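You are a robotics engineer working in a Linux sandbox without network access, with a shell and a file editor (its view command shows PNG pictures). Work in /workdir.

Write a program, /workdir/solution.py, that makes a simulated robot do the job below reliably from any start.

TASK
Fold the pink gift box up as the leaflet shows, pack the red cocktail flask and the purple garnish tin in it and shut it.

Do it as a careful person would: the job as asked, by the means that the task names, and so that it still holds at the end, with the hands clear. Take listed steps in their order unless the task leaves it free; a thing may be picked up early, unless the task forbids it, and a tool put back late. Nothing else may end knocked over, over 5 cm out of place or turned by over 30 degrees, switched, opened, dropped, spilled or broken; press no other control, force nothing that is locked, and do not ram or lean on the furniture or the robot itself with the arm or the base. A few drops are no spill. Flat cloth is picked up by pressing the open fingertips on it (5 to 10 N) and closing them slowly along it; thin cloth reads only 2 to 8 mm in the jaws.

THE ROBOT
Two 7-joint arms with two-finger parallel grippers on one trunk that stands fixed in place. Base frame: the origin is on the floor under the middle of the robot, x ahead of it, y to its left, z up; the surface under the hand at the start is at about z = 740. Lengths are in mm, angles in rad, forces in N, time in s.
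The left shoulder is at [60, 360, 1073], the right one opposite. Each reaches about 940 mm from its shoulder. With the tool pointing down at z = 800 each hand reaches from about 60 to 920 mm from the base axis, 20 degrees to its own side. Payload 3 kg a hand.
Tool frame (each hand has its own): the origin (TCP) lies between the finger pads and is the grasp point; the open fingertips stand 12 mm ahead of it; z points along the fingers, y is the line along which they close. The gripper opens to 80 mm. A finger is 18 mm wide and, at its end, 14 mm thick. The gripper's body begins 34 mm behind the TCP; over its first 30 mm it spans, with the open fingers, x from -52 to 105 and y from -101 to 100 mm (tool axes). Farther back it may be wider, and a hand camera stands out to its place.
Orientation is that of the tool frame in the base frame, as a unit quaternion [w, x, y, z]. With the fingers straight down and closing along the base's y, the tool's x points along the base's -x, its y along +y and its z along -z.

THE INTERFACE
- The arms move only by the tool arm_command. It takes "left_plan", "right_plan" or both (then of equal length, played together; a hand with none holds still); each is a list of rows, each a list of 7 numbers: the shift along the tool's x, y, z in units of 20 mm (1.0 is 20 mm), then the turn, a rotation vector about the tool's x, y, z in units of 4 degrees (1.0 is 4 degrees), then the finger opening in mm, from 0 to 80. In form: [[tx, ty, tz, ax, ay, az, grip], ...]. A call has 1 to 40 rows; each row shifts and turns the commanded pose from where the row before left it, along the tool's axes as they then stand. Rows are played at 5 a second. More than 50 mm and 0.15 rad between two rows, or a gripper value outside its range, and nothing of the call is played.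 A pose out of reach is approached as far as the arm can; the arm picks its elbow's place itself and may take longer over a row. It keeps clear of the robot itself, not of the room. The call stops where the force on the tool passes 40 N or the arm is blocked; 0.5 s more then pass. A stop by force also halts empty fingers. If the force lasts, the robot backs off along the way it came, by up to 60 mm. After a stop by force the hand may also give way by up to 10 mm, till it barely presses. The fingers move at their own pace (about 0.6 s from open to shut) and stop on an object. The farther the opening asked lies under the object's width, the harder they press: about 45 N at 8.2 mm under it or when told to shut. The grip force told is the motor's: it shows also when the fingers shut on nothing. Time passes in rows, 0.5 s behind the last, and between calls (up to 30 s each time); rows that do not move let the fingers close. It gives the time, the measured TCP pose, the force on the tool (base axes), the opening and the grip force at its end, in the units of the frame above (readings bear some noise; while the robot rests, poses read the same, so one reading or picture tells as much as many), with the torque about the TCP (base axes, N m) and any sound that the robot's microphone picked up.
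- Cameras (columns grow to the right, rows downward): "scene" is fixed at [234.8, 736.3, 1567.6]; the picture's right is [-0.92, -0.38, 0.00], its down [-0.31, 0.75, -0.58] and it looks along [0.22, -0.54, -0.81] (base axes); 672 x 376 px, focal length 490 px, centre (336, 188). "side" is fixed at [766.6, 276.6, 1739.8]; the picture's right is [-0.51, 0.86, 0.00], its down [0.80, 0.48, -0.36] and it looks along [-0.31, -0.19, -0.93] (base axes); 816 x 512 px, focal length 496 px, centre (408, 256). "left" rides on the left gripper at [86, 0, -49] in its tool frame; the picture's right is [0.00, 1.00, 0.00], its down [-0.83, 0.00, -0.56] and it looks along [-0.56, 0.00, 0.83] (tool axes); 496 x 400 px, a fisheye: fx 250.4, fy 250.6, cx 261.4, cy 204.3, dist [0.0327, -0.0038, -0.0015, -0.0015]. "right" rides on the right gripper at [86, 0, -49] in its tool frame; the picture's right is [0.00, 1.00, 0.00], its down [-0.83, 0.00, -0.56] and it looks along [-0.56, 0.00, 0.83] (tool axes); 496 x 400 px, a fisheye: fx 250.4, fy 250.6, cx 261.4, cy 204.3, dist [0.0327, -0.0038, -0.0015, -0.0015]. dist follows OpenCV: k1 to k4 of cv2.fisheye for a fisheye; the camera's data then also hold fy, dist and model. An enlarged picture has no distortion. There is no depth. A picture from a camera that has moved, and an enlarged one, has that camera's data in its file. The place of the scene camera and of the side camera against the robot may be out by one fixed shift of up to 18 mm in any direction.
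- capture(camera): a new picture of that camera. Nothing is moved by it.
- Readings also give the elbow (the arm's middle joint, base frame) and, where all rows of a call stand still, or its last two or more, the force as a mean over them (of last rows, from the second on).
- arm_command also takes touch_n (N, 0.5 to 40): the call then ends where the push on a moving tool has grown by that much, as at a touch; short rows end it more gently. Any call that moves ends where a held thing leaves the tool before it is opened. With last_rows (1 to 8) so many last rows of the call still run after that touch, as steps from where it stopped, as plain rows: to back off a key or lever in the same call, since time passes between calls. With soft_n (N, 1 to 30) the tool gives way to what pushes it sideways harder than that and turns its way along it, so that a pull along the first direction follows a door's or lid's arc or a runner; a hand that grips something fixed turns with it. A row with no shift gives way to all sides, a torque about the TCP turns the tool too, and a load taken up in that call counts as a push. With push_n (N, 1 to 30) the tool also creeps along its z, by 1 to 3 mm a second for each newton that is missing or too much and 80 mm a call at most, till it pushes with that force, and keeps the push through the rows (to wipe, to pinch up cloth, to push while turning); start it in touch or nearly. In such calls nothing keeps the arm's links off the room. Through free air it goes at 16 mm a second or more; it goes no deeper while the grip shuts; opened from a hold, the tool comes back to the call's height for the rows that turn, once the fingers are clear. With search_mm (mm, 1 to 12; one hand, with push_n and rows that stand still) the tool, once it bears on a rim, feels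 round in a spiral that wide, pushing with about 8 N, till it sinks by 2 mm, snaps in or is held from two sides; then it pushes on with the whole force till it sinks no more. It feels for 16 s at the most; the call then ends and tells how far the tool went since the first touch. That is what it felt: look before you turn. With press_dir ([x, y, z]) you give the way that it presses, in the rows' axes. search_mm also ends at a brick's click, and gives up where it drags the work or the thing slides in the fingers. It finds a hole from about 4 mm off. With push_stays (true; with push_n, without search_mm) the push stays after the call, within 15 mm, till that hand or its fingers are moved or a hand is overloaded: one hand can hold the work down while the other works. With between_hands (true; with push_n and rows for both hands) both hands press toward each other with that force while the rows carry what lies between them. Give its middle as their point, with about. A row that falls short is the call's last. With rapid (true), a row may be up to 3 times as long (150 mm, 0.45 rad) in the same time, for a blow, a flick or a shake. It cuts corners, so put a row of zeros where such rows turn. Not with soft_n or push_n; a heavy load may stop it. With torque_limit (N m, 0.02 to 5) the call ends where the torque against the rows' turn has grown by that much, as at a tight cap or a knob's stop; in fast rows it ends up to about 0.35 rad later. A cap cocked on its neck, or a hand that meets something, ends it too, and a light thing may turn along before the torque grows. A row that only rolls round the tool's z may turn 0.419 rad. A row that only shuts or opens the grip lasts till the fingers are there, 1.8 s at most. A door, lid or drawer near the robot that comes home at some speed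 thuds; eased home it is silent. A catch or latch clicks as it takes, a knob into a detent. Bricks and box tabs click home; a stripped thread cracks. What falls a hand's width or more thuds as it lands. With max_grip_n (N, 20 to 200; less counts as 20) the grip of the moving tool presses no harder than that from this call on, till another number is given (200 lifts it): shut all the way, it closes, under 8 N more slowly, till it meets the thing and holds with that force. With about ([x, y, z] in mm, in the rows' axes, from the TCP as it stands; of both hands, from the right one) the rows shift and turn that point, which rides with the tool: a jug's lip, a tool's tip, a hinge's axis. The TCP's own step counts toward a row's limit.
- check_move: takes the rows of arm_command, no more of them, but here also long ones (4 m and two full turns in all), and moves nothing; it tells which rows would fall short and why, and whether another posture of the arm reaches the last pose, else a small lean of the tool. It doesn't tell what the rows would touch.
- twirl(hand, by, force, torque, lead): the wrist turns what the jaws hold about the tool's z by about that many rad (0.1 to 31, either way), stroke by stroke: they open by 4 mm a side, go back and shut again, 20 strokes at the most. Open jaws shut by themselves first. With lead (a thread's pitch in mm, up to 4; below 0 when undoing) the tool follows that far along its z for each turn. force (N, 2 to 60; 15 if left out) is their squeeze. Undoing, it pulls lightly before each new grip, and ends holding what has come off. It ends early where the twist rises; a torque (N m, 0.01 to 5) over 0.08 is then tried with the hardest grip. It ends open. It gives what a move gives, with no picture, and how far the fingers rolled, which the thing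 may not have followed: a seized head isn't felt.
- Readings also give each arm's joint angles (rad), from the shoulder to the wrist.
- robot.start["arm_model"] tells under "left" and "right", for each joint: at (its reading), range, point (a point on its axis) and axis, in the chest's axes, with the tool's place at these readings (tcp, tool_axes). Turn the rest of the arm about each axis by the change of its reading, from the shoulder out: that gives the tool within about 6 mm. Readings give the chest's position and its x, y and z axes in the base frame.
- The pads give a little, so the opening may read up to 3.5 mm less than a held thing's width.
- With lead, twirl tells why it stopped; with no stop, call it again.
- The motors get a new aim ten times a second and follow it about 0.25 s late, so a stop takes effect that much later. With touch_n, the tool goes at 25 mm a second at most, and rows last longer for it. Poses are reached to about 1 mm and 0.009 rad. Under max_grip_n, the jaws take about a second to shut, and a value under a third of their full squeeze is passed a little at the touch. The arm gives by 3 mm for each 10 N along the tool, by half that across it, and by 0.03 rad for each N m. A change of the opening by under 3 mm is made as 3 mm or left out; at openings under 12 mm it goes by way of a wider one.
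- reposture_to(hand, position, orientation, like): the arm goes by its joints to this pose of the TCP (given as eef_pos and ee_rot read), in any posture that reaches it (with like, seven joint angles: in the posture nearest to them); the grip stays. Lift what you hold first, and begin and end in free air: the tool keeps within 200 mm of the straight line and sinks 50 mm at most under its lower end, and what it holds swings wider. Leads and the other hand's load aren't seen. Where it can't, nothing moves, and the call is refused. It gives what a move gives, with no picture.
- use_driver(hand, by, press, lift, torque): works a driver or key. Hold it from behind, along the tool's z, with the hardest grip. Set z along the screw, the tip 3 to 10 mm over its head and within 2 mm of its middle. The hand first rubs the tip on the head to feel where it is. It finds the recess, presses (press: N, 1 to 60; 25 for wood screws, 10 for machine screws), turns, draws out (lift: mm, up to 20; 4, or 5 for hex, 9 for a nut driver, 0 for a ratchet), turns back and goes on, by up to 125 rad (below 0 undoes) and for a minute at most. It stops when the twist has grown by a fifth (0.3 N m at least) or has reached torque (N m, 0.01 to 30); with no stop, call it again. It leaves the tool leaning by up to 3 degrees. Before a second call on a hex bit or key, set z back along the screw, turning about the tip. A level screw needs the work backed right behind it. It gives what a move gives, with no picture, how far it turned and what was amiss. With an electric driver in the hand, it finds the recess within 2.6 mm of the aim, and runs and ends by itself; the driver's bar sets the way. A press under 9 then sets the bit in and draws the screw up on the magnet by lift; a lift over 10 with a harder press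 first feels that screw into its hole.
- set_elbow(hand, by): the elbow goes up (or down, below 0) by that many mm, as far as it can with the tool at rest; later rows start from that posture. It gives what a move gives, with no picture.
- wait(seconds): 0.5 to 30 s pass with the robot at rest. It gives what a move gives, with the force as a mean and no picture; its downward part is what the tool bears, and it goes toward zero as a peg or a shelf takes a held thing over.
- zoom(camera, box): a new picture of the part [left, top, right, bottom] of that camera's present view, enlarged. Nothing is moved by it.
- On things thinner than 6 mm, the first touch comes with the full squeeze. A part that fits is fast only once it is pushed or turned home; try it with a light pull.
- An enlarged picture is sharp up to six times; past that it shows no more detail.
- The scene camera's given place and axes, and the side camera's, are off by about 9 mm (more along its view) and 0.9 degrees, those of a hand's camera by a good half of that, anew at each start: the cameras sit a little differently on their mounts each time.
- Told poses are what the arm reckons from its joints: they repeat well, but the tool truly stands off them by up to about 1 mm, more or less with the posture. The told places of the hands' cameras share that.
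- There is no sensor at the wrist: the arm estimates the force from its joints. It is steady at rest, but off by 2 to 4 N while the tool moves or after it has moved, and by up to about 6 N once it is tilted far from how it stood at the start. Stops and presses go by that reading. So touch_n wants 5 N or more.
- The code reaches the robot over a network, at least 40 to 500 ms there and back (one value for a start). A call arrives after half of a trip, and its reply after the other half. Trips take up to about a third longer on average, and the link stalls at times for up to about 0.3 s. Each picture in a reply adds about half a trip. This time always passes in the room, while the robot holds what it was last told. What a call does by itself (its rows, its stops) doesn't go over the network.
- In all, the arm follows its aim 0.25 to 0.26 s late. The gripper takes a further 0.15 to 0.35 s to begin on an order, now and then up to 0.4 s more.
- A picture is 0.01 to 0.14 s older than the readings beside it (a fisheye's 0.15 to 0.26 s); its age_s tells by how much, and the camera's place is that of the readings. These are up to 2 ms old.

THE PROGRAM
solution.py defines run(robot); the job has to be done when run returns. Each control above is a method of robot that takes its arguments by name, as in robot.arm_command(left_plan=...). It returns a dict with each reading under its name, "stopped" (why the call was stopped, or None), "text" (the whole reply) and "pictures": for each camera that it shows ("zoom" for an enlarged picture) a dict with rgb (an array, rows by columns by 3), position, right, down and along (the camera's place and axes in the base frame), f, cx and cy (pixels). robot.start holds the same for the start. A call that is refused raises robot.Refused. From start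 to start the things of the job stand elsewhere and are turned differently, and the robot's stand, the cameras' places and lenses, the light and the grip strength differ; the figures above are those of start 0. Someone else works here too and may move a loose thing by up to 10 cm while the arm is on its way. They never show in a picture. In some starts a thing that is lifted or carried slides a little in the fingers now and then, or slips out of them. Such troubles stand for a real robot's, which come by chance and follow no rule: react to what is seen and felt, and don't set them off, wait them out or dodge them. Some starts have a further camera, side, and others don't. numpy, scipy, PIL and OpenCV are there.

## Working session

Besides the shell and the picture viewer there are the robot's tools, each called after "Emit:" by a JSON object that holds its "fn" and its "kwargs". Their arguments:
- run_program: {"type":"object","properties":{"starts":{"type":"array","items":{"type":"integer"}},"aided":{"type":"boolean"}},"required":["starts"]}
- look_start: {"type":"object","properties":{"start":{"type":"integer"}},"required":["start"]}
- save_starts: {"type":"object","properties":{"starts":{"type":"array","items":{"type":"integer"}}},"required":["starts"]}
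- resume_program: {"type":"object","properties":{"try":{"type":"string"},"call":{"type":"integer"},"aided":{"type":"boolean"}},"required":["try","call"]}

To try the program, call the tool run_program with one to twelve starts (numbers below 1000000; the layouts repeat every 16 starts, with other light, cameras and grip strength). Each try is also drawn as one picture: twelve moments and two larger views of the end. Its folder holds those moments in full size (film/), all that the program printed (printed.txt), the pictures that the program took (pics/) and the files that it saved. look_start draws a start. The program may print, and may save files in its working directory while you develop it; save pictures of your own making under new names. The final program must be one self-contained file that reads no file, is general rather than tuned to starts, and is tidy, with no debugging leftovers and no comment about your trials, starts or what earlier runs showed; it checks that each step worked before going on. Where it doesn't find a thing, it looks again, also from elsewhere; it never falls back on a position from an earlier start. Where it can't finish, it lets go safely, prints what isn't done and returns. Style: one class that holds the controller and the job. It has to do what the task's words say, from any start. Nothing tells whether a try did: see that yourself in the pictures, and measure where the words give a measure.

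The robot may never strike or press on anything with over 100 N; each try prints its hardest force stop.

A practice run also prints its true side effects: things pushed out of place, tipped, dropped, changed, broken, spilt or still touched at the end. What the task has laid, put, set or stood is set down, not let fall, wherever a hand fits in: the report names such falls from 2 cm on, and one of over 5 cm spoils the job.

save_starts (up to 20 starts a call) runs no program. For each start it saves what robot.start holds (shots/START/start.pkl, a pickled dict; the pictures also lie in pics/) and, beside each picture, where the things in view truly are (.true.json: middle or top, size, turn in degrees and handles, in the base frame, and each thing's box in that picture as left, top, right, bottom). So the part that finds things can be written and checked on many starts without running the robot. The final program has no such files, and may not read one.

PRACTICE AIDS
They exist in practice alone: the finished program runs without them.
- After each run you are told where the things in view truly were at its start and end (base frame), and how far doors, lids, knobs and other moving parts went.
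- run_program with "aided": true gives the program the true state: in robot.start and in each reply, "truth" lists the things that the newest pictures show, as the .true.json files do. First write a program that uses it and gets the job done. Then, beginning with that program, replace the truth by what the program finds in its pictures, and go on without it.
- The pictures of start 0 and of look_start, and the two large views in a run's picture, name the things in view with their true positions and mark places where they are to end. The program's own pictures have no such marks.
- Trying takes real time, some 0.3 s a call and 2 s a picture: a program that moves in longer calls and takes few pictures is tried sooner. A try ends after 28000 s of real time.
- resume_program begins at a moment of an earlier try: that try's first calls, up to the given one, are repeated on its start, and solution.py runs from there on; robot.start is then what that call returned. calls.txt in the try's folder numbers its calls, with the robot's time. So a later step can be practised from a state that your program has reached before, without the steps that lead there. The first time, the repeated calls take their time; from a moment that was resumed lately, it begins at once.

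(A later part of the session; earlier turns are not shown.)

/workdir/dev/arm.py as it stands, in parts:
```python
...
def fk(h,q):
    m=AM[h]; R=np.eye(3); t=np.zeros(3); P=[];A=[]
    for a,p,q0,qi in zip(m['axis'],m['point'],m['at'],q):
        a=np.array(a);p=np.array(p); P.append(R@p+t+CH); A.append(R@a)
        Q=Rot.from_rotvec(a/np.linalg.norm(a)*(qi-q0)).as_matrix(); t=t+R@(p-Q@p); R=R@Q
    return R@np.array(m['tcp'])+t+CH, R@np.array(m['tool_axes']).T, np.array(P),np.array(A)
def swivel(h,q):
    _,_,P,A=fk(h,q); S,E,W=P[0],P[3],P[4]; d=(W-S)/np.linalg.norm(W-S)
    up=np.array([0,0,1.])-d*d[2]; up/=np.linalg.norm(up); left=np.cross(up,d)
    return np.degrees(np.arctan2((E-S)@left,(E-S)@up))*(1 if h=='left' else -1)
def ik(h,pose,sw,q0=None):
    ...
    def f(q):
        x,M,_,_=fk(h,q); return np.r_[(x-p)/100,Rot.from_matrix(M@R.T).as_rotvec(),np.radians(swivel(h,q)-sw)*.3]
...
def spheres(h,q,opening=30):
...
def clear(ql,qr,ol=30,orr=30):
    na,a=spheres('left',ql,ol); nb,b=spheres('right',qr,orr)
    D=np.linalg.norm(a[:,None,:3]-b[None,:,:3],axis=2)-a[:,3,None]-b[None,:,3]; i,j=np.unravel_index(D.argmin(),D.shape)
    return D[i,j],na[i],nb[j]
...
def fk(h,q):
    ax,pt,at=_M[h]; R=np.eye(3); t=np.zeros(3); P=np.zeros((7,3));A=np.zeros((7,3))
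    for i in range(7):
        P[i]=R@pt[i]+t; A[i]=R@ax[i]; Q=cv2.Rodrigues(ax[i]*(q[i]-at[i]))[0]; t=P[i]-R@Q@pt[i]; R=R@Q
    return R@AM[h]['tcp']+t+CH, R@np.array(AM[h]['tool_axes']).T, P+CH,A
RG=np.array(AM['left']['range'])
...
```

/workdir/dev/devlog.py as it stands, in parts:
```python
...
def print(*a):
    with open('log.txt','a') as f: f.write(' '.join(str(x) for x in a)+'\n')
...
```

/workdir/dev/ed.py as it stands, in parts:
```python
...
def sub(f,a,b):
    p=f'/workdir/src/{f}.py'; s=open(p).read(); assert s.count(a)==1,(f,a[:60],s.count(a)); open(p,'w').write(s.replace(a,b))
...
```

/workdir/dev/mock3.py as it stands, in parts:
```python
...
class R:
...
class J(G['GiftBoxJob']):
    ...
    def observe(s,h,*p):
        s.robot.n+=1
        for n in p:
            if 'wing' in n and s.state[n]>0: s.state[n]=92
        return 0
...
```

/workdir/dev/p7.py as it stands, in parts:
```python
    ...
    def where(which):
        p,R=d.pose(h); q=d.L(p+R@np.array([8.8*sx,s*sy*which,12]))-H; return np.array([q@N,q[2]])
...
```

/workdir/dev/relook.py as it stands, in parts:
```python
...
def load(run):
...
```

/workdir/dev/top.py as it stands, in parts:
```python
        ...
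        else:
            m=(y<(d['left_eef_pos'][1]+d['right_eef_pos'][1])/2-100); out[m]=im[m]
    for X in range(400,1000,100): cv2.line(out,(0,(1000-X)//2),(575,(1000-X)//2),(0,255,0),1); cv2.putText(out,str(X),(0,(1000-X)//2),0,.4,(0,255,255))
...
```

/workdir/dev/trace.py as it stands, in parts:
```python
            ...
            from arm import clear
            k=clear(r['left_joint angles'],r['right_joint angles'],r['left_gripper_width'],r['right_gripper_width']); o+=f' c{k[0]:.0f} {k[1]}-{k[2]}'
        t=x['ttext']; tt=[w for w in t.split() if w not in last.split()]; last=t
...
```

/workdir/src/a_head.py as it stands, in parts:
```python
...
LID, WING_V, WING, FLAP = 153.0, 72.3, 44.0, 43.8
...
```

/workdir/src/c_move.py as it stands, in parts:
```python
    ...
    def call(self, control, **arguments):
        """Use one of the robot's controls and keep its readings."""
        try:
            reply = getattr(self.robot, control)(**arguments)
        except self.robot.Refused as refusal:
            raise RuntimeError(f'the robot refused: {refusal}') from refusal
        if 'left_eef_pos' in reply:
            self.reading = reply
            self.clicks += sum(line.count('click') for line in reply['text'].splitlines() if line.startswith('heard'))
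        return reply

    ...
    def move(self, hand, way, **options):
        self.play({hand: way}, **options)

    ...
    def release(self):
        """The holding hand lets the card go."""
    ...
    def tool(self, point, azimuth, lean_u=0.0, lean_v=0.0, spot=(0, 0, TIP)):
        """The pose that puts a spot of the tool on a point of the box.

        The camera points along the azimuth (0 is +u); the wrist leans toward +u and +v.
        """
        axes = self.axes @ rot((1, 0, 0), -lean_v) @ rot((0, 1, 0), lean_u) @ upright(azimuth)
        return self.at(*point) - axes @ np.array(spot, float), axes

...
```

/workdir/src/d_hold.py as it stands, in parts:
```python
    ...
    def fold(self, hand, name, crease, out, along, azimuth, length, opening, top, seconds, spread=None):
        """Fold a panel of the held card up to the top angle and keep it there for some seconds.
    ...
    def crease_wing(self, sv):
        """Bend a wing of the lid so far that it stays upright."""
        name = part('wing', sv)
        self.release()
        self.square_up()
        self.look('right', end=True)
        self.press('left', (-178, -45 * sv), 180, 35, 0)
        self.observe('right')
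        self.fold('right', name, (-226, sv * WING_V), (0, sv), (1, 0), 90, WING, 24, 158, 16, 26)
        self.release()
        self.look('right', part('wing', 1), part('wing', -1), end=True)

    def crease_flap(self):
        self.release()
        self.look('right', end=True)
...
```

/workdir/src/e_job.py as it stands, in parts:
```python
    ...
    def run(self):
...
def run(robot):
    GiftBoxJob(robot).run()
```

```bash
cd /workdir && cat dev/mock3.py && cat dev/devlog.py && cat dev/ed.py && cat dev/brief.sh
```

```text
# kinematic stand-in with joints and arm-arm clearance:  mock3.py [-v] starts...
import sys,pickle,json,traceback,numpy as np
sys.path.insert(0,'/workdir/dev')
from arm import *
G={}; exec(open('/workdir/solution.py').read(),G); G['print']=print
V='-v' in sys.argv
np.set_printoptions(precision=2,suppress=True,linewidth=200)
H=('left','right')
EDGE={0:(360,-280),1:(410,-280),2:(410,-325),3:(460,-225),4:(510,-425),5:(460,-430),6:(410,-280),7:(510,-230),8:(410,-280),9:(460,-370),10:(460,-330),11:(410,-425),12:(360,-425),13:(360,-330),14:(460,-425),15:(510,-430)}
def truth(s):
    import glob; T={}
    for f in glob.glob(f'/workdir/shots/{s}/pics/*.true.json'):
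        t=json.load(open(f)); T.update({x['name']:x for x in (t['things'] if isinstance(t,dict) else t)})
    return T
class R:
    class Refused(Exception): pass
    def __init__(m,s):
        m.start=pickle.load(open(f'/workdir/shots/{s}/start.pkl','rb')); m.s=dict(m.start); m.s['text']=''; m.s['stopped']=None; m.n=0
        m.q={h:track(h,m.s[h+'_joint angles'],*m.pose(h))[0] for h in H}; m.log=[]; m.sync()
    def pose(m,h):
        q=m.s[h+'_ee_rot']; return np.array(m.s[h+'_eef_pos']),Rot.from_quat([*q[1:],q[0]]).as_matrix()
    def sync(m):
        for h in H: m.s[h+'_joint angles']=list(m.q[h]); m.s[h+'_elbow']=list(fk(h,m.q[h])[2][3])
    def follow(m,plans):
        q=dict(m.q); X={h:m.pose(h) for h in H}; worst=(999,'',''); short=0; lim=(9,'')
        for i in range(max(len(p) for p in plans.values())):
            for h,p in plans.items():
                r=p[i]
                if not any(r[:6]): continue
                x,M=X[h]; n=int(max(np.linalg.norm(r[:3])*20/30,np.linalg.norm(r[3:6])*4/6))+1; d=M@np.array(r[:3])*20/n; Q=Rot.from_rotvec(np.radians(np.array(r[3:6])*4)/n).as_matrix()
                for _ in range(n): x=x+d; M=M@Q; q[h],e=track(h,q[h],x,M)
                X[h]=x,M; short=max(short,e); g=np.minimum(q[h]-RG[:,0],RG[:,1]-q[h]); lim=min(lim,(round(g.min(),2),f'{h[0]}{g.argmin()+1}'))
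            if np.linalg.norm(X['left'][0]-X['right'][0])<420 and any(any(p[i][:6]) for p in plans.values()): worst=min(worst,clear(q['left'],q['right'],*[m.s[h+'_gripper_width'] for h in H]))
        return q,X,worst,short,lim
    def note(m,worst,short,lim):
        st=[f.name for f in traceback.extract_stack() if f.filename=='<string>']; k=max([i for i,n in enumerate(st) if n=='step'] or [0])
        m.log.append(('/'.join(n for n in st[k+1:] if n not in('<lambda>','play','call','move')),worst,short,lim,[round(swivel(h,m.q[h])) for h in H]))
    def arm_command(m,left_plan=None,right_plan=None,**k):
        m.s=dict(m.s); m.n+=1; plans={h:p for h,p in zip(H,(left_plan,right_plan)) if p}
        for p in plans.values():
            assert 1<=len(p)<=40,len(p); json.dumps(p)
            for r in p: assert np.linalg.norm(r[:3])*20<=50 and np.radians(np.linalg.norm(r[3:6])*4)<=.15 and 0<=r[6]<=80,r
        m.q,X,*res=m.follow(plans); m.note(*res)
        for h,p in plans.items():
            r=p[-1]; q=Rot.from_matrix(X[h][1]).as_quat(); m.s[h+'_eef_pos']=list(X[h][0]); m.s[h+'_ee_rot']=[q[3],*q[:3]]; m.s[h+'_gripper_width']={0:2.6,40:51}.get(r[6],r[6])
            m.s[h+'_ft_force']=[0,0,25*(abs(np.linalg.norm(p[0][:3])*20-1.1)<.12)]
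        m.s['clock']+=len(left_plan or right_plan)*.2+.8; m.s['text']='heard: click'; m.sync()
        return m.s
    def reposture_to(m,hand,position,orientation,like):
        json.dumps([position,orientation,like]); m.s=dict(m.s); m.s[hand+'_eef_pos']=position; m.s[hand+'_ee_rot']=orientation; m.n+=1
        q,e=track(hand,like,*m.pose(hand)); assert e<3,e; q0=m.q[hand]; worst=(999,'',''); dev=0
        for t in np.linspace(0,1,6):
            m.q={**m.q,hand:q0+(q-q0)*t}; worst=min(worst,clear(m.q['left'],m.q['right'])); dev=max(dev,np.linalg.norm(fk(hand,m.q[hand])[0]-position))
        m.note(worst,0,(9,'')); m.dev.append(round(dev)); m.sync(); m.s['clock']+=1.5; return m.s
    dev=[]
    def check_move(m,**k):
        assert all(1<=len(p)<=40 for p in k.values()) and len({len(p) for p in k.values()})==1; json.dumps(k); m.n+=1
        _,_,worst,short,lim=m.follow({h[:-5]:p for h,p in k.items()})
        if short>3 or worst[0]<-8:
            if V: print('   check',traceback.extract_stack()[-5].name,worst,round(short),lim)
            return {'short':1,'text':''}
        return {'text':''}
    def wait(m,seconds): m.s['clock']+=seconds; return m.s
    def capture(m,camera): m.n+=1; return {**m.s,'pictures':m.start['pictures']}
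class J(G['GiftBoxJob']):
    def survey(s):
        T=truth(s.no); b=T['pink gift box']; s.state.update(x=b['centre'][0],y=b['centre'][1],yaw=(b['yaw']-90)%360); s.edge,s.table_end=EDGE[s.no%16]
        f=T['red cocktail flask']; t=T.get('purple garnish tin',{'centre':[865,46]})
        s.things={'flask':(np.array(f['centre'][:2])-9.5*G['unit'](f['yaw']+90),f['yaw']+90),'tin':(np.array(t['centre'][:2],float),0)}
        next(s.overviews()); list(s.calibration_views())
    def choose_station(s):
        super().choose_station(); s.lee={n:s.leeway(n,*s.things[n]) for n in s.things}
    def make_view(s,h,p): return None
    def plan_view(s,*a): return np.ones((180,310))
    def observe(s,h,*p):
        s.robot.n+=1
        for n in p:
            if 'wing' in n and s.state[n]>0: s.state[n]=92
        return 0
    def find(s,n,h=0): return 0
    def find_box(s,*p): s.park()
    def put(s,h,pose,o):
        super().put(h,pose,o); n=s.cur; s.things[n]=(pose[0][:2],s.things[n][1] if o>70 else 0)
        if V: print('   put',n,pose[0].round())
    def pick(s,h,n,*a): s.cur=n; return super().pick(h,n,*a)
if __name__=='__main__':
  for st in [a for a in sys.argv[1:] if a!='-v']:
    r=R(st); j=J(r); j.no=int(st); j.run(); print("START",st,{n:round(j.lee[n]) for n in j.lee},'calls',r.n,'time',round(r.s['clock']),j.station,'reposture',r.dev if V else (len(r.dev),max(r.dev or [0]))); R.dev=[]
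    last=None; out=[]
    for name,w,short,lim,sw in r.log:
        top=name.split('/')[0]
        if not out or out[-1][0]!=top: out.append([top,(999,),0,(9,''),None,''])
        o=out[-1]
        if w<o[1]: o[1]=w; o[4]=sw; o[5]=name[len(top):]
        o[2]=max(o[2],short); o[3]=min(o[3],lim)
    for top,w,short,lim,sw,sub in out:
        if V or w[0]<18 or short>2 or lim[0]<.03: print(f'  {top+sub:44} {w[0]:4.0f} {"-".join(w[1:]):14} sw{sw} short {short:.0f} lim {lim[0]} {lim[1]}')


# ---------------------------------------------------------------- development wrapper
import pickle, base64, traceback, time
np.set_printoptions(precision=1, suppress=True, linewidth=220)
def print(*a):
    with open('log.txt','a') as f: f.write(' '.join(str(x) for x in a)+'\n')
TN={'front':'front wall','rim':'wall top','inner':'inner wall','back':'back wall','lid':'lid','flap':'lid flap'}
for _s,_w in ((1,'right'),(-1,'left')):
    TN.update({part('side',_s):f'{_w} side',part('wing',_s):f'{_w} lid wing',part('front ear',_s):f'{_w} front ear',part('back ear',_s):f'{_w} back ear'})
PIV={'pink gift box':((0,0),[]),'left side':((0,-76.5),[]),'right side':((0,76.5),[]),'front wall':((81.5,0),[]),'back wall':((-81.5,0),[]),
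 'lid':((-134.5,0),['back wall']),'lid flap':((-287.5,0),['back wall','lid']),'wall top':((134.5,0),['front wall']),'inner wall':((141.3,0),['front wall','wall top'])}
SNAP=None; FROM=0; UPTO=99; TRACE=False
KEEP=('home','aim','opening','holder','pinching','clicks','cast','state','edge','table_end','station','things')
def short(n): return ''.join(w[0] for w in n.rstrip('+-').split())+(n[-1] if n[-1] in '+-' else n[1])
class Dev(GiftBoxJob):
    def __init__(s,robot):
        s.n=0; s.T={}; s.fresh=set(); s.looks=[]; s.snaps={}; s.pics={}; s.stage=0; s.rec=[]
        super().__init__(robot)
        if SNAP:
            d=pickle.loads(base64.b64decode(SNAP)); s.n=d.pop('n'); s.__dict__.update(d)
    def call(s,control,**k):
        s.n+=1; r=super().call(control,**k); t=r.get('truth')
        if t:
            if isinstance(t,dict): t=t['things']
            t={x['name'].replace('pink gift box ',''):x for x in t}; s.T.update(t); s.fresh=set(t)
        if control=='check_move':
            s.why=[v for q,v in r.items() if 'short' in q]
            if s.why: print('     check',str(s.why)[:170])
        elif control!='capture':
            s.rec.append(dict(n=s.n,control=control,who='/'.join(f.name for f in traceback.extract_stack() if f.name not in ('call','play','move','<lambda>','step','fold_step','run','_f','<module>'))[-60:],hands=[h for h in HANDS if h+'_plan' in k or k.get('hand')==h],r={q:v for q,v in r.items() if q not in ('pictures','truth','text')},aim=dict(s.aim),state=dict(s.state),truth=s.true_state(),ttext=s.true_text(),things={q:s.T[q] for q in s.fresh if 'flask' in q or 'tin' in q}))
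            for l in r['text'].split('\n'):
                if not l.startswith(('clock','left_','right_','chest','left joints','right joints','stops so far','hardest')): print(f'  NOTE #{s.n} {traceback.extract_stack()[-4].name}/{traceback.extract_stack()[-5].name}:',l[:200])
            if TRACE and s.station is not None:
                B=s.axes.T; print(f'      #{s.n}',*[f"{h[0]}{B@(s.pose(h)[0]-s.at(0,0,0))} F{B@s.force(h)} g{s.width(h):.1f}" for h in HANDS if h+'_plan' in k],s.true_text())
        return r
    def capture(s,hand):
        v=super().capture(hand); v['n']=s.n; return v
    def true_state(s):
        if 'pink gift box' not in s.T: return None
        A=[];Q=[]; b=s.T['pink gift box']
        for n,(p,par) in PIV.items():
            if n in s.fresh and all(q in s.fresh and abs(s.T[q]['now'])<3 for q in par): A.append(p); Q.append(s.T[n].get('pivot',s.T[n]['centre'])[:2])
        if len(A)<3: c,yaw=b['centre'][:2],b['yaw']-90
        else:
            A,Q=np.array(A,float),np.array(Q,float); a,q=A-A.mean(0),Q-Q.mean(0)
            yaw=np.degrees(np.arctan2((a[:,0]*q[:,1]-a[:,1]*q[:,0]).sum(),(a*q).sum())); c=Q.mean(0)-rot(UP,yaw)[:2,:2]@A.mean(0)
        return {'x':c[0],'y':c[1],'yaw':yaw%360,**{n:s.T[t]['now'] for n,t in TN.items() if t in s.fresh}}
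    def true_text(s):
        t=s.true_state()
        return '' if not t else f"T({t['x']:.0f},{t['y']:.0f},{t['yaw']:.0f}) "+' '.join(f'{short(n)}{t[n]:.0f}' for n in TN if abs(t.get(n,0))>3)
    def refine(s,*a,**k):
        r=super().refine(*a,**k); s.q=r[2:]; return r
    def fit(s,views,state,panels=()):
        r=super().fit(views,state,panels); t=s.true_state(); st=traceback.extract_stack()
        who=[f.name for f in st if f.name not in ('fit','observe','look','approach')][-1]
        s.looks.append(dict(n=[(v['n'],v['hand']) for v in views],prior=dict(state),panels=panels,result=r and dict(r),truth=t,cast=dict(s.cast),who=who))
        o=f"[{s.reading['clock']:.0f}] #{s.n} {who} {views[0]['hand'][0]} n{s.q[0]} {s.q[1]:.2f}"
        if r is None: o+=' FAILED '+s.true_text()
        else:
            o+=f" ({r['x']:.0f},{r['y']:.0f},{r['yaw']:.0f})"
            if t: o+=f" e{np.array([r['x']-t['x'],r['y']-t['y'],(r['yaw']-t['yaw']+180)%360-180])}"
            o+=' '+' '.join(f"{short(n)}{r[n]:.0f}"+(f"/{t[n]:.0f}" if t and n in t else '') for n in TN if n in panels or (t and n in t and abs(t[n]-r[n])>6))
        print(o); return r
    def find_thing(s,views,name):
        r=super().find_thing(views,name); t=s.T.get({'flask':'red cocktail flask','tin':'purple garnish tin'}[name])
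        print(f"[{s.reading['clock']:.0f}] #{s.n} {name}",r and (r[0]+(9.5*unit(r[1]) if name=='flask' else 0),round(r[1])),t and (t['centre'],t['yaw']+90,t['tilt'])); return r
    def step(s,what,action,done=None,panels=()):
        if done is None or not done():
            s.snaps[s.n]=(s.stage,what,pickle.dumps({'n':s.n,**{k:getattr(s,k) for k in KEEP}})); print(f'== #{s.n} {what}'); s.save()
        return super().step(what,action,done,panels)
    def choose_station(s):
        super().choose_station(); t=s.true_state(); r=s.state
        print('edge',s.edge,s.table_end,'station',s.station,'pose',np.array([r[k] for k in POSE]),t and np.array([r[k]-t[k] for k in POSE]),'mount',np.array([r[k] for k in MOUNT]))
    def save(s): pickle.dump((s.looks,s.snaps,s.rec),open('dev.pkl','wb'))
for _i,_n in enumerate(('prepare','fold_sides','fold_ears','fold_front','fold_back','pack_things','shut_box')):
    def _f(s,_i=_i,_n=_n):
        if FROM<=_i<=UPTO: s.stage=_i; getattr(GiftBoxJob,_n)(s)
    setattr(Dev,_n,_f)
def run(robot):
    d=Dev(robot)
    try: d.run()
    except Exception: print(traceback.format_exc())
    print('END',d.reading['clock'],d.true_text()); d.save()
# from ed import sub, between : exact edits in src/
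def sub(f,a,b):
    p=f'/workdir/src/{f}.py'; s=open(p).read(); assert s.count(a)==1,(f,a[:60],s.count(a)); open(p,'w').write(s.replace(a,b))
def between(f,a,z,b):
    p=f'/workdir/src/{f}.py'; s=open(p).read(); i=s.index(a); j=s.index(z,i+1) if z else len(s); open(p,'w').write(s[:i]+b+s[j:])
#!/bin/bash
# brief.sh RUN : steps, troubles and notes only
for d in /workdir/runs/$1*; do echo "--- $d"; grep -v '^\[' $d/log.txt | grep -v 'held thing left\|^edge' | awk '/^==/{sub(/^== /,""); printf "%s; ",$0; next}{print "\n" substr($0,1,190)}' | grep -v '^$' | sed 's/ the / /g;s/fold in a //g;s/the commanded pose.*//;s/(the readings.*//' | awk '{print substr($0,length($0)>260?length($0)-260:1)}'; grep FAILED $d/log.txt | cut -c1-120 | head -${2:-3}; done
```

```bash
cd /workdir && cat > /tmp/e.py <<'E'
import sys; sys.path.insert(0,'/workdir/dev')
from ed import *
sub('d_hold',"""        self.observe('right')
        self.fold('right', name, (-226, sv * WING_V), (0, sv), (1, 0), 90, WING, 24, 158, 16, 26)
        self.release()
""","""        self.observe('right')
        detour = [self.tool((-370, -121, 140), 90)] if sv < 0 else []     # round the left arm
        self.move('right', detour, rest=1)
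        self.fold('right', name, (-226, sv * WING_V), (0, sv), (1, 0), 90, WING, 24, 158, 16, 26)
        self.move('right', detour, rest=1)
        self.release()
""")
E
python3 /tmp/e.py && cat src/build.sh && src/build.sh && (time python3 dev/mock3.py 0 1 2 3 4 5 6 7 > /tmp/m1.txt 2>&1 &  python3 dev/mock3.py 8 9 10 11 12 13 14 15 > /tmp/m2.txt 2>&1; wait; cat /tmp/m1.txt /tmp/m2.txt)
```

```text
#!/bin/bash
# build.sh [dev files...]
cd /workdir; cat src/a_head.py src/a2_init.py src/b_see.py src/b2_things.py src/c_move.py src/d_hold.py src/e_job.py "$@" > solution.py
python3 -m pyflakes solution.py 2>/dev/null; python3 -c "compile(open('solution.py').read(),'s','exec')" && wc -l solution.py
1545 solution.py
The box is folded, packed and shut.
START 0 {'flask': 49, 'tin': -94} calls 445 time 768 [451.  150.3] reposture (27, 159)
  calibration_views                              83 hand-hand      sw[0, 3] short 0 lim 0.0 r7
  raise_near_side/fold                           13 hand-hand      sw[5, -5] short 0 lim 0.47 l4
  set_sides/fold                                 18 hand-hand      sw[1, 15] short 0 lim 0.22 l4
  fold_ear                                        3 motor-l6       sw[-10, 13] short 0 lim 0.14 l4
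  raise_front                                     7 hand-hand      sw[1, 8] short 0 lim 0.12 l4
  crease_wing/fold                               14 hand-hand      sw[26, 5] short 0 lim 0.2 r4
  raise_back                                     -2 motor-hand     sw[-5, -7] short 0 lim 0.14 l4
  pack/pick/travel                               26 motor-hand     sw[-1, -6] short 0 lim 0.0 r7
  shut_lid/lower_lid/bring_lid_over              27 motor-hand     sw[0, -27] short 0 lim 0.0 r7
The box is folded, packed and shut.
START 1 {'flask': -80, 'tin': 96} calls 442 time 767 [501.  165.3] reposture (27, 4)
  raise_near_side/fold                           13 hand-hand      sw[2, 13] short 0 lim 0.22 l4
  raise_far_side/fold                            14 motor-l6       sw[-1, 12] short 0 lim 0.33 l4
  set_sides/fold                                 18 hand-hand      sw[0, 16] short 0 lim 0.38 l4
  fold_ear                                        4 motor-l7       sw[-9, 11] short 0 lim 0.14 l4
  raise_front                                     7 hand-hand      sw[1, 9] short 0 lim 0.28 l4
  crease_wing/fold                               13 hand-hand      sw[18, 4] short 0 lim 0.36 r4
  raise_back                                      6 motor-hand     sw[1, -12] short 0 lim 0.29 l4
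  pack/pick/travel                               44 motor-hand     sw[0, -5] short 0 lim 0.01 r7
  shut_lid/lower_lid/bring_lid_over              29 motor-hand     sw[1, -14] short 0 lim 0.0 r7
The box is folded, packed and shut.
START 2 {'flask': 34, 'tin': -55} calls 437 time 758 [501.  165.3] reposture (22, 4)
  raise_near_side/fold                           13 hand-hand      sw[2, 6] short 0 lim 0.31 l4
  raise_far_side/fold                             9 motor-l6       sw[-4, 12] short 0 lim 0.38 l4
  set_sides/fold                                 15 motor-l6       sw[-3, 16] short 0 lim 0.38 l4
  fold_ear                                        1 motor-l6       sw[-13, 11] short 0 lim 0.14 l4
  raise_front                                     7 hand-hand      sw[-1, 9] short 0 lim 0.28 l4
  crease_wing/fold                               13 hand-hand      sw[23, 4] short 0 lim 0.36 r4
  raise_back                                      6 motor-hand     sw[1, -12] short 0 lim 0.29 l4
  pack/pick/travel                               26 motor-hand     sw[0, -1] short 0 lim 0.0 r7
  shut_lid/lower_lid/bring_lid_over              29 motor-hand     sw[1, -14] short 0 lim 0.0 r7
The box is folded, packed and shut.
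START 3 {'flask': -95, 'tin': 145} calls 570 time 894 [551.  180.3] reposture (28, 16)
  calibration_views                             144 motor-hand     sw[0, 27] short 0 lim 0.0 r7
  raise_near_side/fold                           13 hand-hand      sw[12, -7] short 0 lim 0.51 l4
  raise_far_side/fold                             5 motor-l6       sw[-7, 8] short 0 lim 0.47 l4
  set_sides/fold                                 16 motor-l6       sw[-2, 15] short 0 lim 0.53 r6
  fold_ear                                        7 motor-l7       sw[-6, 19] short 0 lim 0.26 l4
  raise_front                                     7 hand-hand      sw[-2, 9] short 0 lim 0.42 l4
  crease_wing/fold                               13 hand-hand      sw[16, 5] short 0 lim 0.5 l4
  shut_lid/lower_lid/bring_lid_over              33 motor-hand     sw[1, -6] short 0 lim 0.02 r7
The box is folded, packed and shut.
START 4 {'flask': 115, 'tin': 145} calls 413 time 736 [601.   160.99] reposture (22, 5)
  raise_near_side/fold                           13 hand-hand      sw[-6, 4] short 0 lim 0.49 l4
  raise_far_side/fold                             6 motor-l6       sw[-9, 15] short 0 lim 0.18 r6
  set_sides/fold                                 16 motor-l6       sw[-3, 14] short 0 lim 0.45 r2
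  fold_ear                                       11 motor-l7       sw[-7, 9] short 0 lim 0.44 l4
  raise_front                                     7 hand-hand      sw[-7, 8] short 0 lim 0.58 l4
  crease_wing/fold                               13 hand-hand      sw[17, 4] short 0 lim 0.51 l4
The box is folded, packed and shut.
START 5 {'flask': 129, 'tin': 155} calls 416 time 741 [551.  180.3] reposture (25, 3)
  raise_near_side/fold                           14 hand-hand      sw[-4, 4] short 0 lim 0.46 l4
  raise_far_side/fold                             4 motor-l6       sw[-8, 12] short 0 lim 0.47 l4
  set_sides/fold                                 15 motor-l6       sw[-2, 13] short 0 lim 0.54 l4
  fold_ear                                        5 motor-l7       sw[-9, 9] short 0 lim 0.27 l4
  raise_front                                     7 hand-hand      sw[-4, 8] short 0 lim 0.43 l4
  crease_wing/fold                               13 hand-hand      sw[18, 2] short 0 lim 0.5 l4
  shut_lid/lower_lid/bring_lid_over              35 motor-hand     sw[5, -5] short 0 lim 0.0 r7
The box is folded, packed and shut.
START 6 {'flask': -29, 'tin': -40} calls 463 time 796 [501.  165.3] reposture (24, 4)
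  calibration_views                              82 hand-hand      sw[2, -1] short 0 lim 0.0 r7
  raise_near_side/fold                           14 hand-hand      sw[-2, 21] short 0 lim 0.04 r7
  raise_far_side/fold                            14 motor-l6       sw[-1, 14] short 0 lim 0.09 r7
  set_sides/fold                                 18 hand-hand      sw[0, 15] short 0 lim 0.38 l4
  fold_ear                                        4 motor-l7       sw[-9, 13] short 0 lim 0.14 l4
  raise_front                                     7 hand-hand      sw[1, 10] short 0 lim 0.28 l4
  crease_wing/fold                               13 hand-hand      sw[18, 4] short 0 lim 0.36 r4
  raise_back                                      6 motor-hand     sw[1, -12] short 0 lim 0.29 l4
  shut_lid/lower_lid/bring_lid_over              29 motor-hand     sw[1, -14] short 0 lim 0.0 r7
make room: there is no room for the flask
make room: there is no room for the flask
make room: there is no room for the flask
make room: there is no room for the flask
Stopped: could not make room. Not done: finding the things, the sides, the ears, the front wall, the back wall and the lid, packing, shutting the box.
START 7 {'flask': 9, 'tin': -24} calls 72 time 71 [601.   160.99] reposture (1, 2)
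The box is folded, packed and shut.
START 8 {'flask': -34, 'tin': 206} calls 514 time 846 [501.  165.3] reposture (28, 4)
  raise_near_side/fold                           13 hand-hand      sw[3, 8] short 0 lim 0.28 l4
  raise_far_side/fold                            10 motor-l6       sw[-3, 14] short 0 lim 0.28 l4
  set_sides/fold                                 18 motor-l6       sw[-2, 15] short 0 lim 0.38 l4
  fold_ear                                        2 motor-l6       sw[-11, 10] short 0 lim 0.14 l4
  raise_front                                     7 hand-hand      sw[0, 9] short 0 lim 0.28 l4
  crease_wing/fold                               13 hand-hand      sw[23, 4] short 0 lim 0.36 r4
  raise_back                                      6 motor-hand     sw[1, -12] short 0 lim 0.29 l4
  pack/square_up/park/travel                     26 motor-hand     sw[0, 2] short 0 lim 0.01 r7
  shut_lid/lower_lid/bring_lid_over              29 motor-hand     sw[-1, -14] short 0 lim 0.0 r7
The box is folded, packed and shut.
START 9 {'flask': 82, 'tin': 117} calls 415 time 739 [551.  180.3] reposture (24, 5)
  raise_near_side/fold                           14 hand-hand      sw[-2, 18] short 0 lim 0.38 r7
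  raise_far_side/fold                             8 motor-l6       sw[-3, 15] short 0 lim 0.48 l4
  set_sides/fold                                 14 motor-l6       sw[-3, 14] short 0 lim 0.53 r6
  fold_ear                                        4 motor-l7       sw[-9, 11] short 0 lim 0.27 l4
  raise_front                                     7 hand-hand      sw[-4, 9] short 0 lim 0.43 l4
  crease_wing/fold                               13 hand-hand      sw[18, 5] short 0 lim 0.5 l4
  pack/pick/travel                               43 motor-hand     sw[1, -4] short 0 lim 0.02 r7
  shut_lid/lower_lid/bring_lid_over              35 motor-hand     sw[5, -7] short 0 lim 0.02 r7
The box is folded, packed and shut.
START 10 {'flask': 54, 'tin': 180} calls 412 time 732 [551.  180.3] reposture (21, 4)
  raise_near_side/fold                           13 hand-hand      sw[-1, 3] short 0 lim 0.49 l4
  raise_far_side/fold                             5 motor-l6       sw[-7, 12] short 0 lim 0.47 l4
  set_sides/fold                                 15 motor-l6       sw[-2, 13] short 0 lim 0.54 l4
  fold_ear                                        5 motor-l7       sw[-8, 8] short 0 lim 0.27 l4
  raise_front                                     7 hand-hand      sw[-4, 6] short 0 lim 0.43 l4
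  crease_wing/fold                               13 hand-hand      sw[18, 4] short 0 lim 0.5 l4
The box is folded, packed and shut.
START 11 {'flask': 146, 'tin': 126} calls 412 time 733 [501.  165.3] reposture (21, 4)
  raise_near_side/fold                           13 hand-hand      sw[2, 6] short 0 lim 0.35 l4
  raise_far_side/fold                            14 motor-l6       sw[-1, 13] short 0 lim 0.37 l4
  set_sides/fold                                 18 hand-hand      sw[0, 14] short 0 lim 0.38 l4
  fold_ear                                        4 motor-l7       sw[-9, 12] short 0 lim 0.14 l4
  raise_front                                     7 hand-hand      sw[1, 10] short 0 lim 0.28 l4
  crease_wing/fold                               13 hand-hand      sw[18, 4] short 0 lim 0.36 r4
  raise_back                                      6 motor-hand     sw[1, -12] short 0 lim 0.29 l4
  shut_lid/lower_lid/bring_lid_over              29 motor-hand     sw[1, -14] short 0 lim 0.0 r7
The box is folded, packed and shut.
START 12 {'flask': 228, 'tin': 59} calls 421 time 750 [451.  150.3] reposture (28, 166)
  raise_near_side/fold                           13 hand-hand      sw[2, 3] short 0 lim 0.32 l4
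  set_sides/fold                                 18 hand-hand      sw[1, 15] short 0 lim 0.22 l4
  fold_ear                                        2 motor-l6       sw[-10, 13] short 0 lim 0.14 l4
  raise_front                                     7 hand-hand      sw[1, 9] short 0 lim 0.12 l4
  crease_wing/fold                               14 hand-hand      sw[25, 5] short 0 lim 0.2 r4
  raise_back                                     -2 motor-hand     sw[-7, -7] short 0 lim 0.14 l4
  pack/pick/travel                               44 l6-hand        sw[-1, 1] short 0 lim 0.0 r7
  shut_lid/lower_lid/bring_lid_over              27 motor-hand     sw[-1, -27] short 0 lim 0.0 r7
The box is folded, packed and shut.
START 13 {'flask': -13, 'tin': 142} calls 449 time 782 [451.  150.3] reposture (32, 163)
  calibration_views                              82 hand-hand      sw[2, -4] short 0 lim 0.0 r7
  raise_near_side/fold                           14 hand-hand      sw[-2, 21] short 0 lim 0.0 r7
  set_sides/fold                                 18 hand-hand      sw[2, 15] short 0 lim 0.22 l4
  fold_ear                                        3 motor-l6       sw[-9, 13] short 0 lim 0.14 l4
  raise_front                                     7 hand-hand      sw[1, 9] short 0 lim 0.12 l4
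  crease_wing/fold                               14 hand-hand      sw[26, 5] short 0 lim 0.2 r4
  raise_back                                     -2 motor-hand     sw[-5, -7] short 0 lim 0.14 l4
  pack/pick/travel                               26 motor-hand     sw[-2, -9] short 0 lim 0.0 r7
  shut_lid/lower_lid/bring_lid_over              27 motor-hand     sw[0, -27] short 0 lim 0.0 r7
The box is folded, packed and shut.
START 14 {'flask': 132, 'tin': 278} calls 412 time 737 [551.  180.3] reposture (21, 5)
  raise_near_side/fold                           14 hand-hand      sw[-1, 21] short 0 lim 0.39 r7
  raise_far_side/fold                             4 motor-l6       sw[-8, 11] short 0 lim 0.47 l4
  set_sides/fold                                 15 motor-l6       sw[-2, 13] short 0 lim 0.54 l4
  fold_ear                                        5 motor-l7       sw[-9, 8] short 0 lim 0.27 l4
  raise_front                                     7 hand-hand      sw[-4, 6] short 0 lim 0.43 l4
  crease_wing/fold                               13 hand-hand      sw[18, 5] short 0 lim 0.5 l4
  pack/pick/travel                               43 motor-hand     sw[1, -3] short 0 lim 0.02 r7
  shut_lid/lower_lid/bring_lid_over              35 motor-hand     sw[5, -7] short 0 lim 0.02 r7
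The box is folded, packed and shut.
START 15 {'flask': 123, 'tin': 46} calls 434 time 777 [601.   160.99] reposture (18, 3)
  raise_near_side/fold                           13 hand-hand      sw[-2, 7] short 0 lim 0.24 r7
  raise_far_side/fold                             7 motor-l6       sw[-7, 13] short 0 lim 0.41 r2
  set_sides/fold                                 17 motor-l6       sw[-2, 13] short 0 lim 0.45 r2
  fold_ear                                        7 motor-l7       sw[-9, 14] short 0 lim 0.43 l4
  raise_front                                     7 hand-hand      sw[-5, 7] short 0 lim 0.57 l4
  crease_wing/fold                               13 hand-hand      sw[14, 1] short 0 lim 0.51 l4
real	1m26.620s
user	1m26.126s
sys	0m0.108s
```

```bash
cd /workdir && cat dev/arm.py && cat dev/joints.py && ls runs | tail -20
```

```text
# offline arm model (capsules)
import numpy as np, pickle
from scipy.spatial.transform import Rotation as Rot
from scipy.optimize import least_squares
AM=pickle.load(open('/workdir/shots/0/start.pkl','rb'))['arm_model']
CH=np.array([0,0,1073.])
def fk(h,q):
    m=AM[h]; R=np.eye(3); t=np.zeros(3); P=[];A=[]
    for a,p,q0,qi in zip(m['axis'],m['point'],m['at'],q):
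        a=np.array(a);p=np.array(p); P.append(R@p+t+CH); A.append(R@a)
        Q=Rot.from_rotvec(a/np.linalg.norm(a)*(qi-q0)).as_matrix(); t=t+R@(p-Q@p); R=R@Q
    return R@np.array(m['tcp'])+t+CH, R@np.array(m['tool_axes']).T, np.array(P),np.array(A)
def swivel(h,q):
    _,_,P,A=fk(h,q); S,E,W=P[0],P[3],P[4]; d=(W-S)/np.linalg.norm(W-S)
    up=np.array([0,0,1.])-d*d[2]; up/=np.linalg.norm(up); left=np.cross(up,d)
    return np.degrees(np.arctan2((E-S)@left,(E-S)@up))*(1 if h=='left' else -1)
def ik(h,pose,sw,q0=None):
    p,R=pose; rg=np.array(AM[h]['range'])
    def f(q):
        x,M,_,_=fk(h,q); return np.r_[(x-p)/100,Rot.from_matrix(M@R.T).as_rotvec(),np.radians(swivel(h,q)-sw)*.3]
    best=None
    for q in ([q0] if q0 is not None else [])+[np.array([0,.5,0,1.8,0,.8,j]) for j in (-.8,-2.6,1)]:
        r=least_squares(f,np.clip(q,rg[:,0]+1e-3,rg[:,1]-1e-3),bounds=rg.T,xtol=1e-5,ftol=1e-6,max_nfev=60)
        if best is None or r.cost<best.cost: best=r
        if best.cost<1e-6: break
    return best.x,np.linalg.norm(best.fun[:6])*100
def spheres(h,q,opening=30):
    x,M,P,A=fk(h,q); W=P[4]; z5=(W-P[3]); z5=A[4]*np.sign(A[4]@z5); y5=-A[5]; tz=M[:,2]; T=x-tz*207
    S=[]
    def cap(n,a,b,r):
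        for s in np.linspace(0,1,int(np.linalg.norm(b-a)/10)+2): S.append((n,*(a+(b-a)*s),r))
    cap('upper',P[1]-A[1]*50,P[1]+A[1]*50,70); cap('upper',P[1],P[1]+A[2]*np.sign(A[2]@(P[3]-P[1]))*230,62); cap('base',P[1],P[1]-np.array([0,0,330.]),72)
    cap('elbow',P[3]-A[3]*50,P[3]+A[3]*50,62); cap('fore',W-z5*380,W-z5*215,57)
    cap('strap',W-z5*215+y5*25,W-z5*130+y5*78,38); cap('strap',W-z5*130+y5*78,W+y5*85,38); cap('motor',W+y5*40,W+y5*82,48)
    cap('l6',W,T,50); cap('l6',T,T-tz*38,46); cap('l7',T,T+tz*75,45)
    cap('l7b',T+tz*82,T+tz*82+(M[:,0]-M[:,1])*0,30)
    for zz,r in ((-78,28),(-56,22)): cap('hand',x+tz*zz-M[:,1]*(101-r),x+tz*zz+M[:,1]*(101-r),r+3)
    cap('cam',x-tz*70+M[:,0]*30,x-tz*55+M[:,0]*88,19)
    for s in (1,-1): cap('finger',x+M[:,1]*s*(opening/2+7)+tz*3,x+M[:,1]*s*(opening/2+13)-tz*30,10)
    return [s[0] for s in S],np.array([s[1:] for s in S])
def clear(ql,qr,ol=30,orr=30):
    na,a=spheres('left',ql,ol); nb,b=spheres('right',qr,orr)
    D=np.linalg.norm(a[:,None,:3]-b[None,:,:3],axis=2)-a[:,3,None]-b[None,:,3]; i,j=np.unravel_index(D.argmin(),D.shape)
    return D[i,j],na[i],nb[j]
import cv2
_M={h:(np.array(AM[h]['axis'])/np.linalg.norm(AM[h]['axis'],axis=1,keepdims=True),np.array(AM[h]['point']),np.array(AM[h]['at'])) for h in AM}
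def fk(h,q):
    ax,pt,at=_M[h]; R=np.eye(3); t=np.zeros(3); P=np.zeros((7,3));A=np.zeros((7,3))
    for i in range(7):
        P[i]=R@pt[i]+t; A[i]=R@ax[i]; Q=cv2.Rodrigues(ax[i]*(q[i]-at[i]))[0]; t=P[i]-R@Q@pt[i]; R=R@Q
    return R@AM[h]['tcp']+t+CH, R@np.array(AM[h]['tool_axes']).T, P+CH,A
RG=np.array(AM['left']['range'])
def track(h,q,p,R,W=np.ones(7),it=12):
    q=np.array(q,float)
    for _ in range(it):
        x,M,P,A=fk(h,q); e=np.r_[(p-x)/1000,cv2.Rodrigues(R@M.T)[0][:,0]*.3]
        if np.linalg.norm(e)<2e-4: break
        J=np.vstack([np.cross(A,x-P).T/1000,A.T*.3])*W
        for k in range(3):
            dq=W*(J.T@np.linalg.solve(J@J.T+1e-4*np.eye(6),e)); bad=((q+dq>RG[:,1])&(q>=RG[:,1]-1e-6))|((q+dq<RG[:,0])&(q<=RG[:,0]+1e-6))
            if not (bad&(np.abs(J).sum(0)>0)).any(): break
            J[:,bad]=0
        q=np.clip(q+dq*min(1,.15/(np.abs(dq).max()+1e-9)),RG[:,0],RG[:,1])
    return q,np.linalg.norm(e)*1000
# joints.py RUN a b [hand] : joints, swivel, clearance;   joints.py RUN : calls in which q3 or the swivel jumped
import pickle,numpy as np,sys,glob
sys.path.insert(0,'/workdir/dev'); from arm import *
np.set_printoptions(precision=2,suppress=True,linewidth=200)
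for d in sorted(glob.glob(f'/workdir/runs/{sys.argv[1]}*')):
  rec=pickle.load(open(d+'/dev.pkl','rb'))[2]; last={}
  for x in rec:
    Q={h:np.array(x['r'][h+'_joint angles']) for h in ('left','right')}
    for h in x['hands']:
        q=Q[h]; sw=swivel(h,q); jump=h in last and (abs(q[2]-last[h][0][2])>.8 or abs(sw-last[h][1])>22)
        if (jump if len(sys.argv)<3 else int(sys.argv[2])<=x['n']<=int(sys.argv[3])):
            c=clear(Q['left'],Q['right'],x['r']['left_gripper_width'],x['r']['right_gripper_width'])
            print(d[-2:],x['n'],x['who'][-24:],h[0],q,f"sw{last.get(h,(0,0))[1]:.0f}>{sw:.0f} c{c[0]:.0f} {c[1]}-{c[2]}")
        last[h]=q,sw
041_start30
041_start31
042_start0
042_start10
042_start3
042_start4
043_start0
044_start32
044_start35
044_start39
044_start41
045_start32
045_start35
045_start39
045_start41
046_start41
047_start32
047_start35
047_start39
047_start44
```

```bash
cd /workdir && cat > /tmp/cal.py <<'E'
import pickle,numpy as np,sys,glob
sys.path.insert(0,'/workdir/dev'); from arm import *
from collections import defaultdict
best=defaultdict(list)
for d in sorted(glob.glob('/workdir/runs/04[4-7]*')):
  try: rec=pickle.load(open(d+'/dev.pkl','rb'))[2]
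  except Exception as e: print(d,e); continue
  for x in rec:
    r=x['r']
    if np.linalg.norm(np.array(r['left_eef_pos'])-r['right_eef_pos'])>400: continue
    na,a=spheres('left',np.array(r['left_joint angles']),r['left_gripper_width']); nb,b=spheres('right',np.array(r['right_joint angles']),r['right_gripper_width'])
    D=np.linalg.norm(a[:,None,:3]-b[None,:,:3],axis=2)-a[:,3,None]-b[None,:,3]
    na=np.array(na);nb=np.array(nb)
    for i,j in {(na[i],nb[j]) for i,j in zip(*np.where(D<22))}:
        best[i,j].append((round(D[na==i][:,nb==j].min()),d[-11:].replace('_start','s'),x['n'],x['who'].split('/')[-2:]))
for k,v in best.items():
    print(k,len(v)); 
    for e in sorted(v)[:6]: print('    ',e)
E
python3 /tmp/cal.py
```

```text
(np.str_('hand'), np.str_('hand')) 286
     (0, '044s41', 204, ['raise_front', 'dwell'])
     (0, '045s32', 238, ['fold_front', 'raise_front'])
     (0, '045s32', 239, ['raise_front', 'dwell'])
     (0, '045s39', 259, ['fold_front', 'raise_front'])
     (0, '045s39', 260, ['raise_front', 'dwell'])
     (0, '047s35', 269, ['fold_front', 'raise_front'])
(np.str_('strap'), np.str_('l6')) 120
     (7, '047s44', 151, ['let_go', 'grip'])
     (8, '047s44', 149, ['fold_ears', 'fold_ear'])
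     (8, '047s44', 150, ['stand_clear', 'let_go'])
     (9, '045s32', 289, ['release', 'let_go'])
     (10, '045s39', 169, ['set_sides', 'fold'])
     (10, '045s39', 170, ['fold', 'dwell'])
(np.str_('motor'), np.str_('l7')) 171
     (1, '045s32', 291, ['release', 'let_go'])
     (1, '047s32', 172, ['fold_ear', 'dwell'])
     (1, '047s44', 151, ['let_go', 'grip'])
     (2, '047s32', 171, ['fold_ears', 'fold_ear'])
     (2, '047s44', 140, ['fold_ears', 'fold_ear'])
     (2, '047s44', 149, ['fold_ears', 'fold_ear'])
(np.str_('motor'), np.str_('l6')) 205
     (0, '047s44', 151, ['let_go', 'grip'])
     (1, '045s32', 289, ['release', 'let_go'])
     (1, '047s44', 149, ['fold_ears', 'fold_ear'])
     (1, '047s44', 150, ['stand_clear', 'let_go'])
     (3, '045s39', 169, ['set_sides', 'fold'])
     (3, '045s39', 170, ['fold', 'dwell'])
(np.str_('strap'), np.str_('l7')) 125
     (8, '047s44', 151, ['let_go', 'grip'])
     (9, '045s32', 291, ['release', 'let_go'])
     (9, '047s32', 171, ['fold_ears', 'fold_ear'])
     (9, '047s32', 172, ['fold_ear', 'dwell'])
     (9, '047s44', 149, ['fold_ears', 'fold_ear'])
     (9, '047s44', 150, ['stand_clear', 'let_go'])
(np.str_('motor'), np.str_('l7b')) 12
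     (17, '045s32', 291, ['release', 'let_go'])
     (18, '045s32', 292, ['stand_clear', 'let_go'])
     (20, '045s32', 255, ['release', 'let_go'])
     (20, '045s32', 257, ['let_go', 'grip'])
     (21, '045s32', 256, ['stand_clear', 'let_go'])
     (21, '045s32', 293, ['let_go', 'grip'])
(np.str_('motor'), np.str_('hand')) 28
     (5, '047s44', 393, ['fold_back', 'raise_back'])
     (5, '047s44', 394, ['raise_back', 'dwell'])
     (6, '047s44', 392, ['fold_back', 'raise_back'])
     (9, '047s32', 372, ['let_go', 'grip'])
     (9, '047s44', 544, ['shut_lid', 'lower_lid'])
     (9, '047s44', 546, ['let_go', 'grip'])
(np.str_('strap'), np.str_('hand')) 19
     (12, '047s44', 393, ['fold_back', 'raise_back'])
     (12, '047s44', 394, ['raise_back', 'dwell'])
     (13, '047s44', 392, ['fold_back', 'raise_back'])
     (16, '047s32', 372, ['let_go', 'grip'])
     (17, '047s44', 544, ['shut_lid', 'lower_lid'])
     (18, '047s32', 370, ['fold_back', 'raise_back'])
```

```bash
cd /workdir && cat > /tmp/sw.py <<'E'
import sys; sys.path.insert(0,'/workdir/dev')
import mock3; from mock3 import *
W={}
oc=mock3.clear
def c2(ql,qr,a=30,b=30):
    r=oc(ql,qr,a,b); st=[f.name for f in traceback.extract_stack() if f.filename=='<string>']
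    if 'feasible' not in st and 'step' in st and r[0]<30 and r[1] not in ('hand','finger','cam'):
        k=max(i for i,n in enumerate(st) if n=='step'); n='/'.join([n for n in st[k+1:] if n not in('<lambda>','play','call','move')][:2])
        if n not in W or r[0]<W[n][0][0]: W[n]=(r,ql.copy(),qr.copy(),a,b)
    return r
mock3.clear=c2
for st in sys.argv[1:]:
    W.clear(); r=R(st); j=J(r); j.no=int(st); j.run()
    for n,(c,ql,qr,a,b) in W.items():
        sl,sr=swivel('left',ql),swivel('right',qr); o=f'{n:26} {c[0]:3.0f} {c[1]}-{c[2]:5} sw {sl:.0f},{sr:.0f} q3 {ql[2]:.2f} {qr[2]:.2f}|'
        for dl,dr in ((10,0),(20,0),(30,0),(0,15),(0,-15),(20,15)):
            l=ik('left',fk('left',ql)[:2],sl+dl,ql)[0]; rr=ik('right',fk('right',qr)[:2],sr+dr,qr)[0]; cc=oc(l,rr,a,b); g=np.minimum(l-RG[:,0],RG[:,1]-l)
            o+=f' {cc[0]:3.0f}{cc[1][0]}({g.min():.2f}j{g.argmin()+1})'
        print(o)
E
python3 /tmp/sw.py 12 10
```

```text
The box is folded, packed and shut.
raise_far_side/fold         21 motor-l6    sw 0,13 q3 0.01 0.34|  22h(0.72j4)  22h(0.75j4)  22h(0.77j4)  21m(0.70j4)  21m(0.70j4)  22h(0.75j4)
fold_ear                     2 motor-l6    sw -10,13 q3 -0.39 0.42|  16h(0.56j4)  16h(0.59j4)  16h(0.63j4)   2m(0.60j4)   2m(0.60j4)  16h(0.59j4)
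roll_front/squeeze          19 motor-l6    sw -1,9 q3 -0.03 0.30|  19h(0.39j4)  19h(0.46j4)  19h(0.50j4)  19m(0.43j4)  19m(0.43j4)  19h(0.46j4)
roll_front/release          21 motor-l7    sw -1,6 q3 -0.03 0.26|  34h(0.39j4)  34h(0.46j4)  34h(0.50j4)  21m(0.43j4)  21m(0.43j4)  34h(0.46j4)
raise_back                  -2 motor-hand  sw -7,-3 q3 -0.44 -0.15|  -4m(0.33j4)  -5m(0.33j4)  -3m(0.33j4)  -2m(0.32j4)  -2m(0.32j4)  -5m(0.33j4)
shut_lid/lower_lid          27 motor-hand  sw -1,-27 q3 -0.10 -1.11|  27m(0.33j4)  27m(0.33j4)  27m(0.31j4)  27m(0.33j4)  27m(0.33j4)  27m(0.33j4)
The box is folded, packed and shut.
raise_far_side/fold          5 motor-l6    sw -7,12 q3 -0.22 0.27|  17m(1.02j4)  22h(1.04j4)  22h(1.01j2)   5m(1.03j4)   5m(1.03j4)  22h(1.04j4)
set_sides/fold              15 motor-l6    sw -2,13 q3 -0.07 0.34|  18h(0.90j4)  18h(0.92j4)  18h(0.95j4)  15m(0.89j4)  15m(0.89j4)  18h(0.92j4)
fold_ear                     5 motor-l7    sw -8,8 q3 -0.26 0.23|  16h(0.86j4)  16h(0.88j4)  16h(0.91j4)   5m(0.88j4)   5m(0.88j4)  16h(0.88j4)
roll_front/release          25 motor-l7    sw -2,5 q3 -0.08 0.16|  34h(0.67j4)  34h(0.70j4)  34h(0.74j4)  25m(0.70j4)  25m(0.70j4)  34h(0.70j4)
crease_wing/fold            29 l6-hand  sw 18,1 q3 0.41 0.16|  23m(0.70j7)   1m(0.23j7)  12m(0.00j7)  29l(0.90j6)  29l(0.90j6)   1m(0.23j7)
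raise_back                  20 motor-hand  sw 5,-9 q3 0.25 -0.24|  28m(0.51j4)  44m(0.45j4)  98l(0.43j4)  20m(0.54j4)  20m(0.54j4)  44m(0.45j4)
pack/pick                   26 motor-hand  sw 1,2 q3 0.19 0.05|  41l(0.55j4)  41l(0.58j4)  41l(0.60j4)  26m(0.54j4)  26m(0.54j4)  41l(0.58j4)
```

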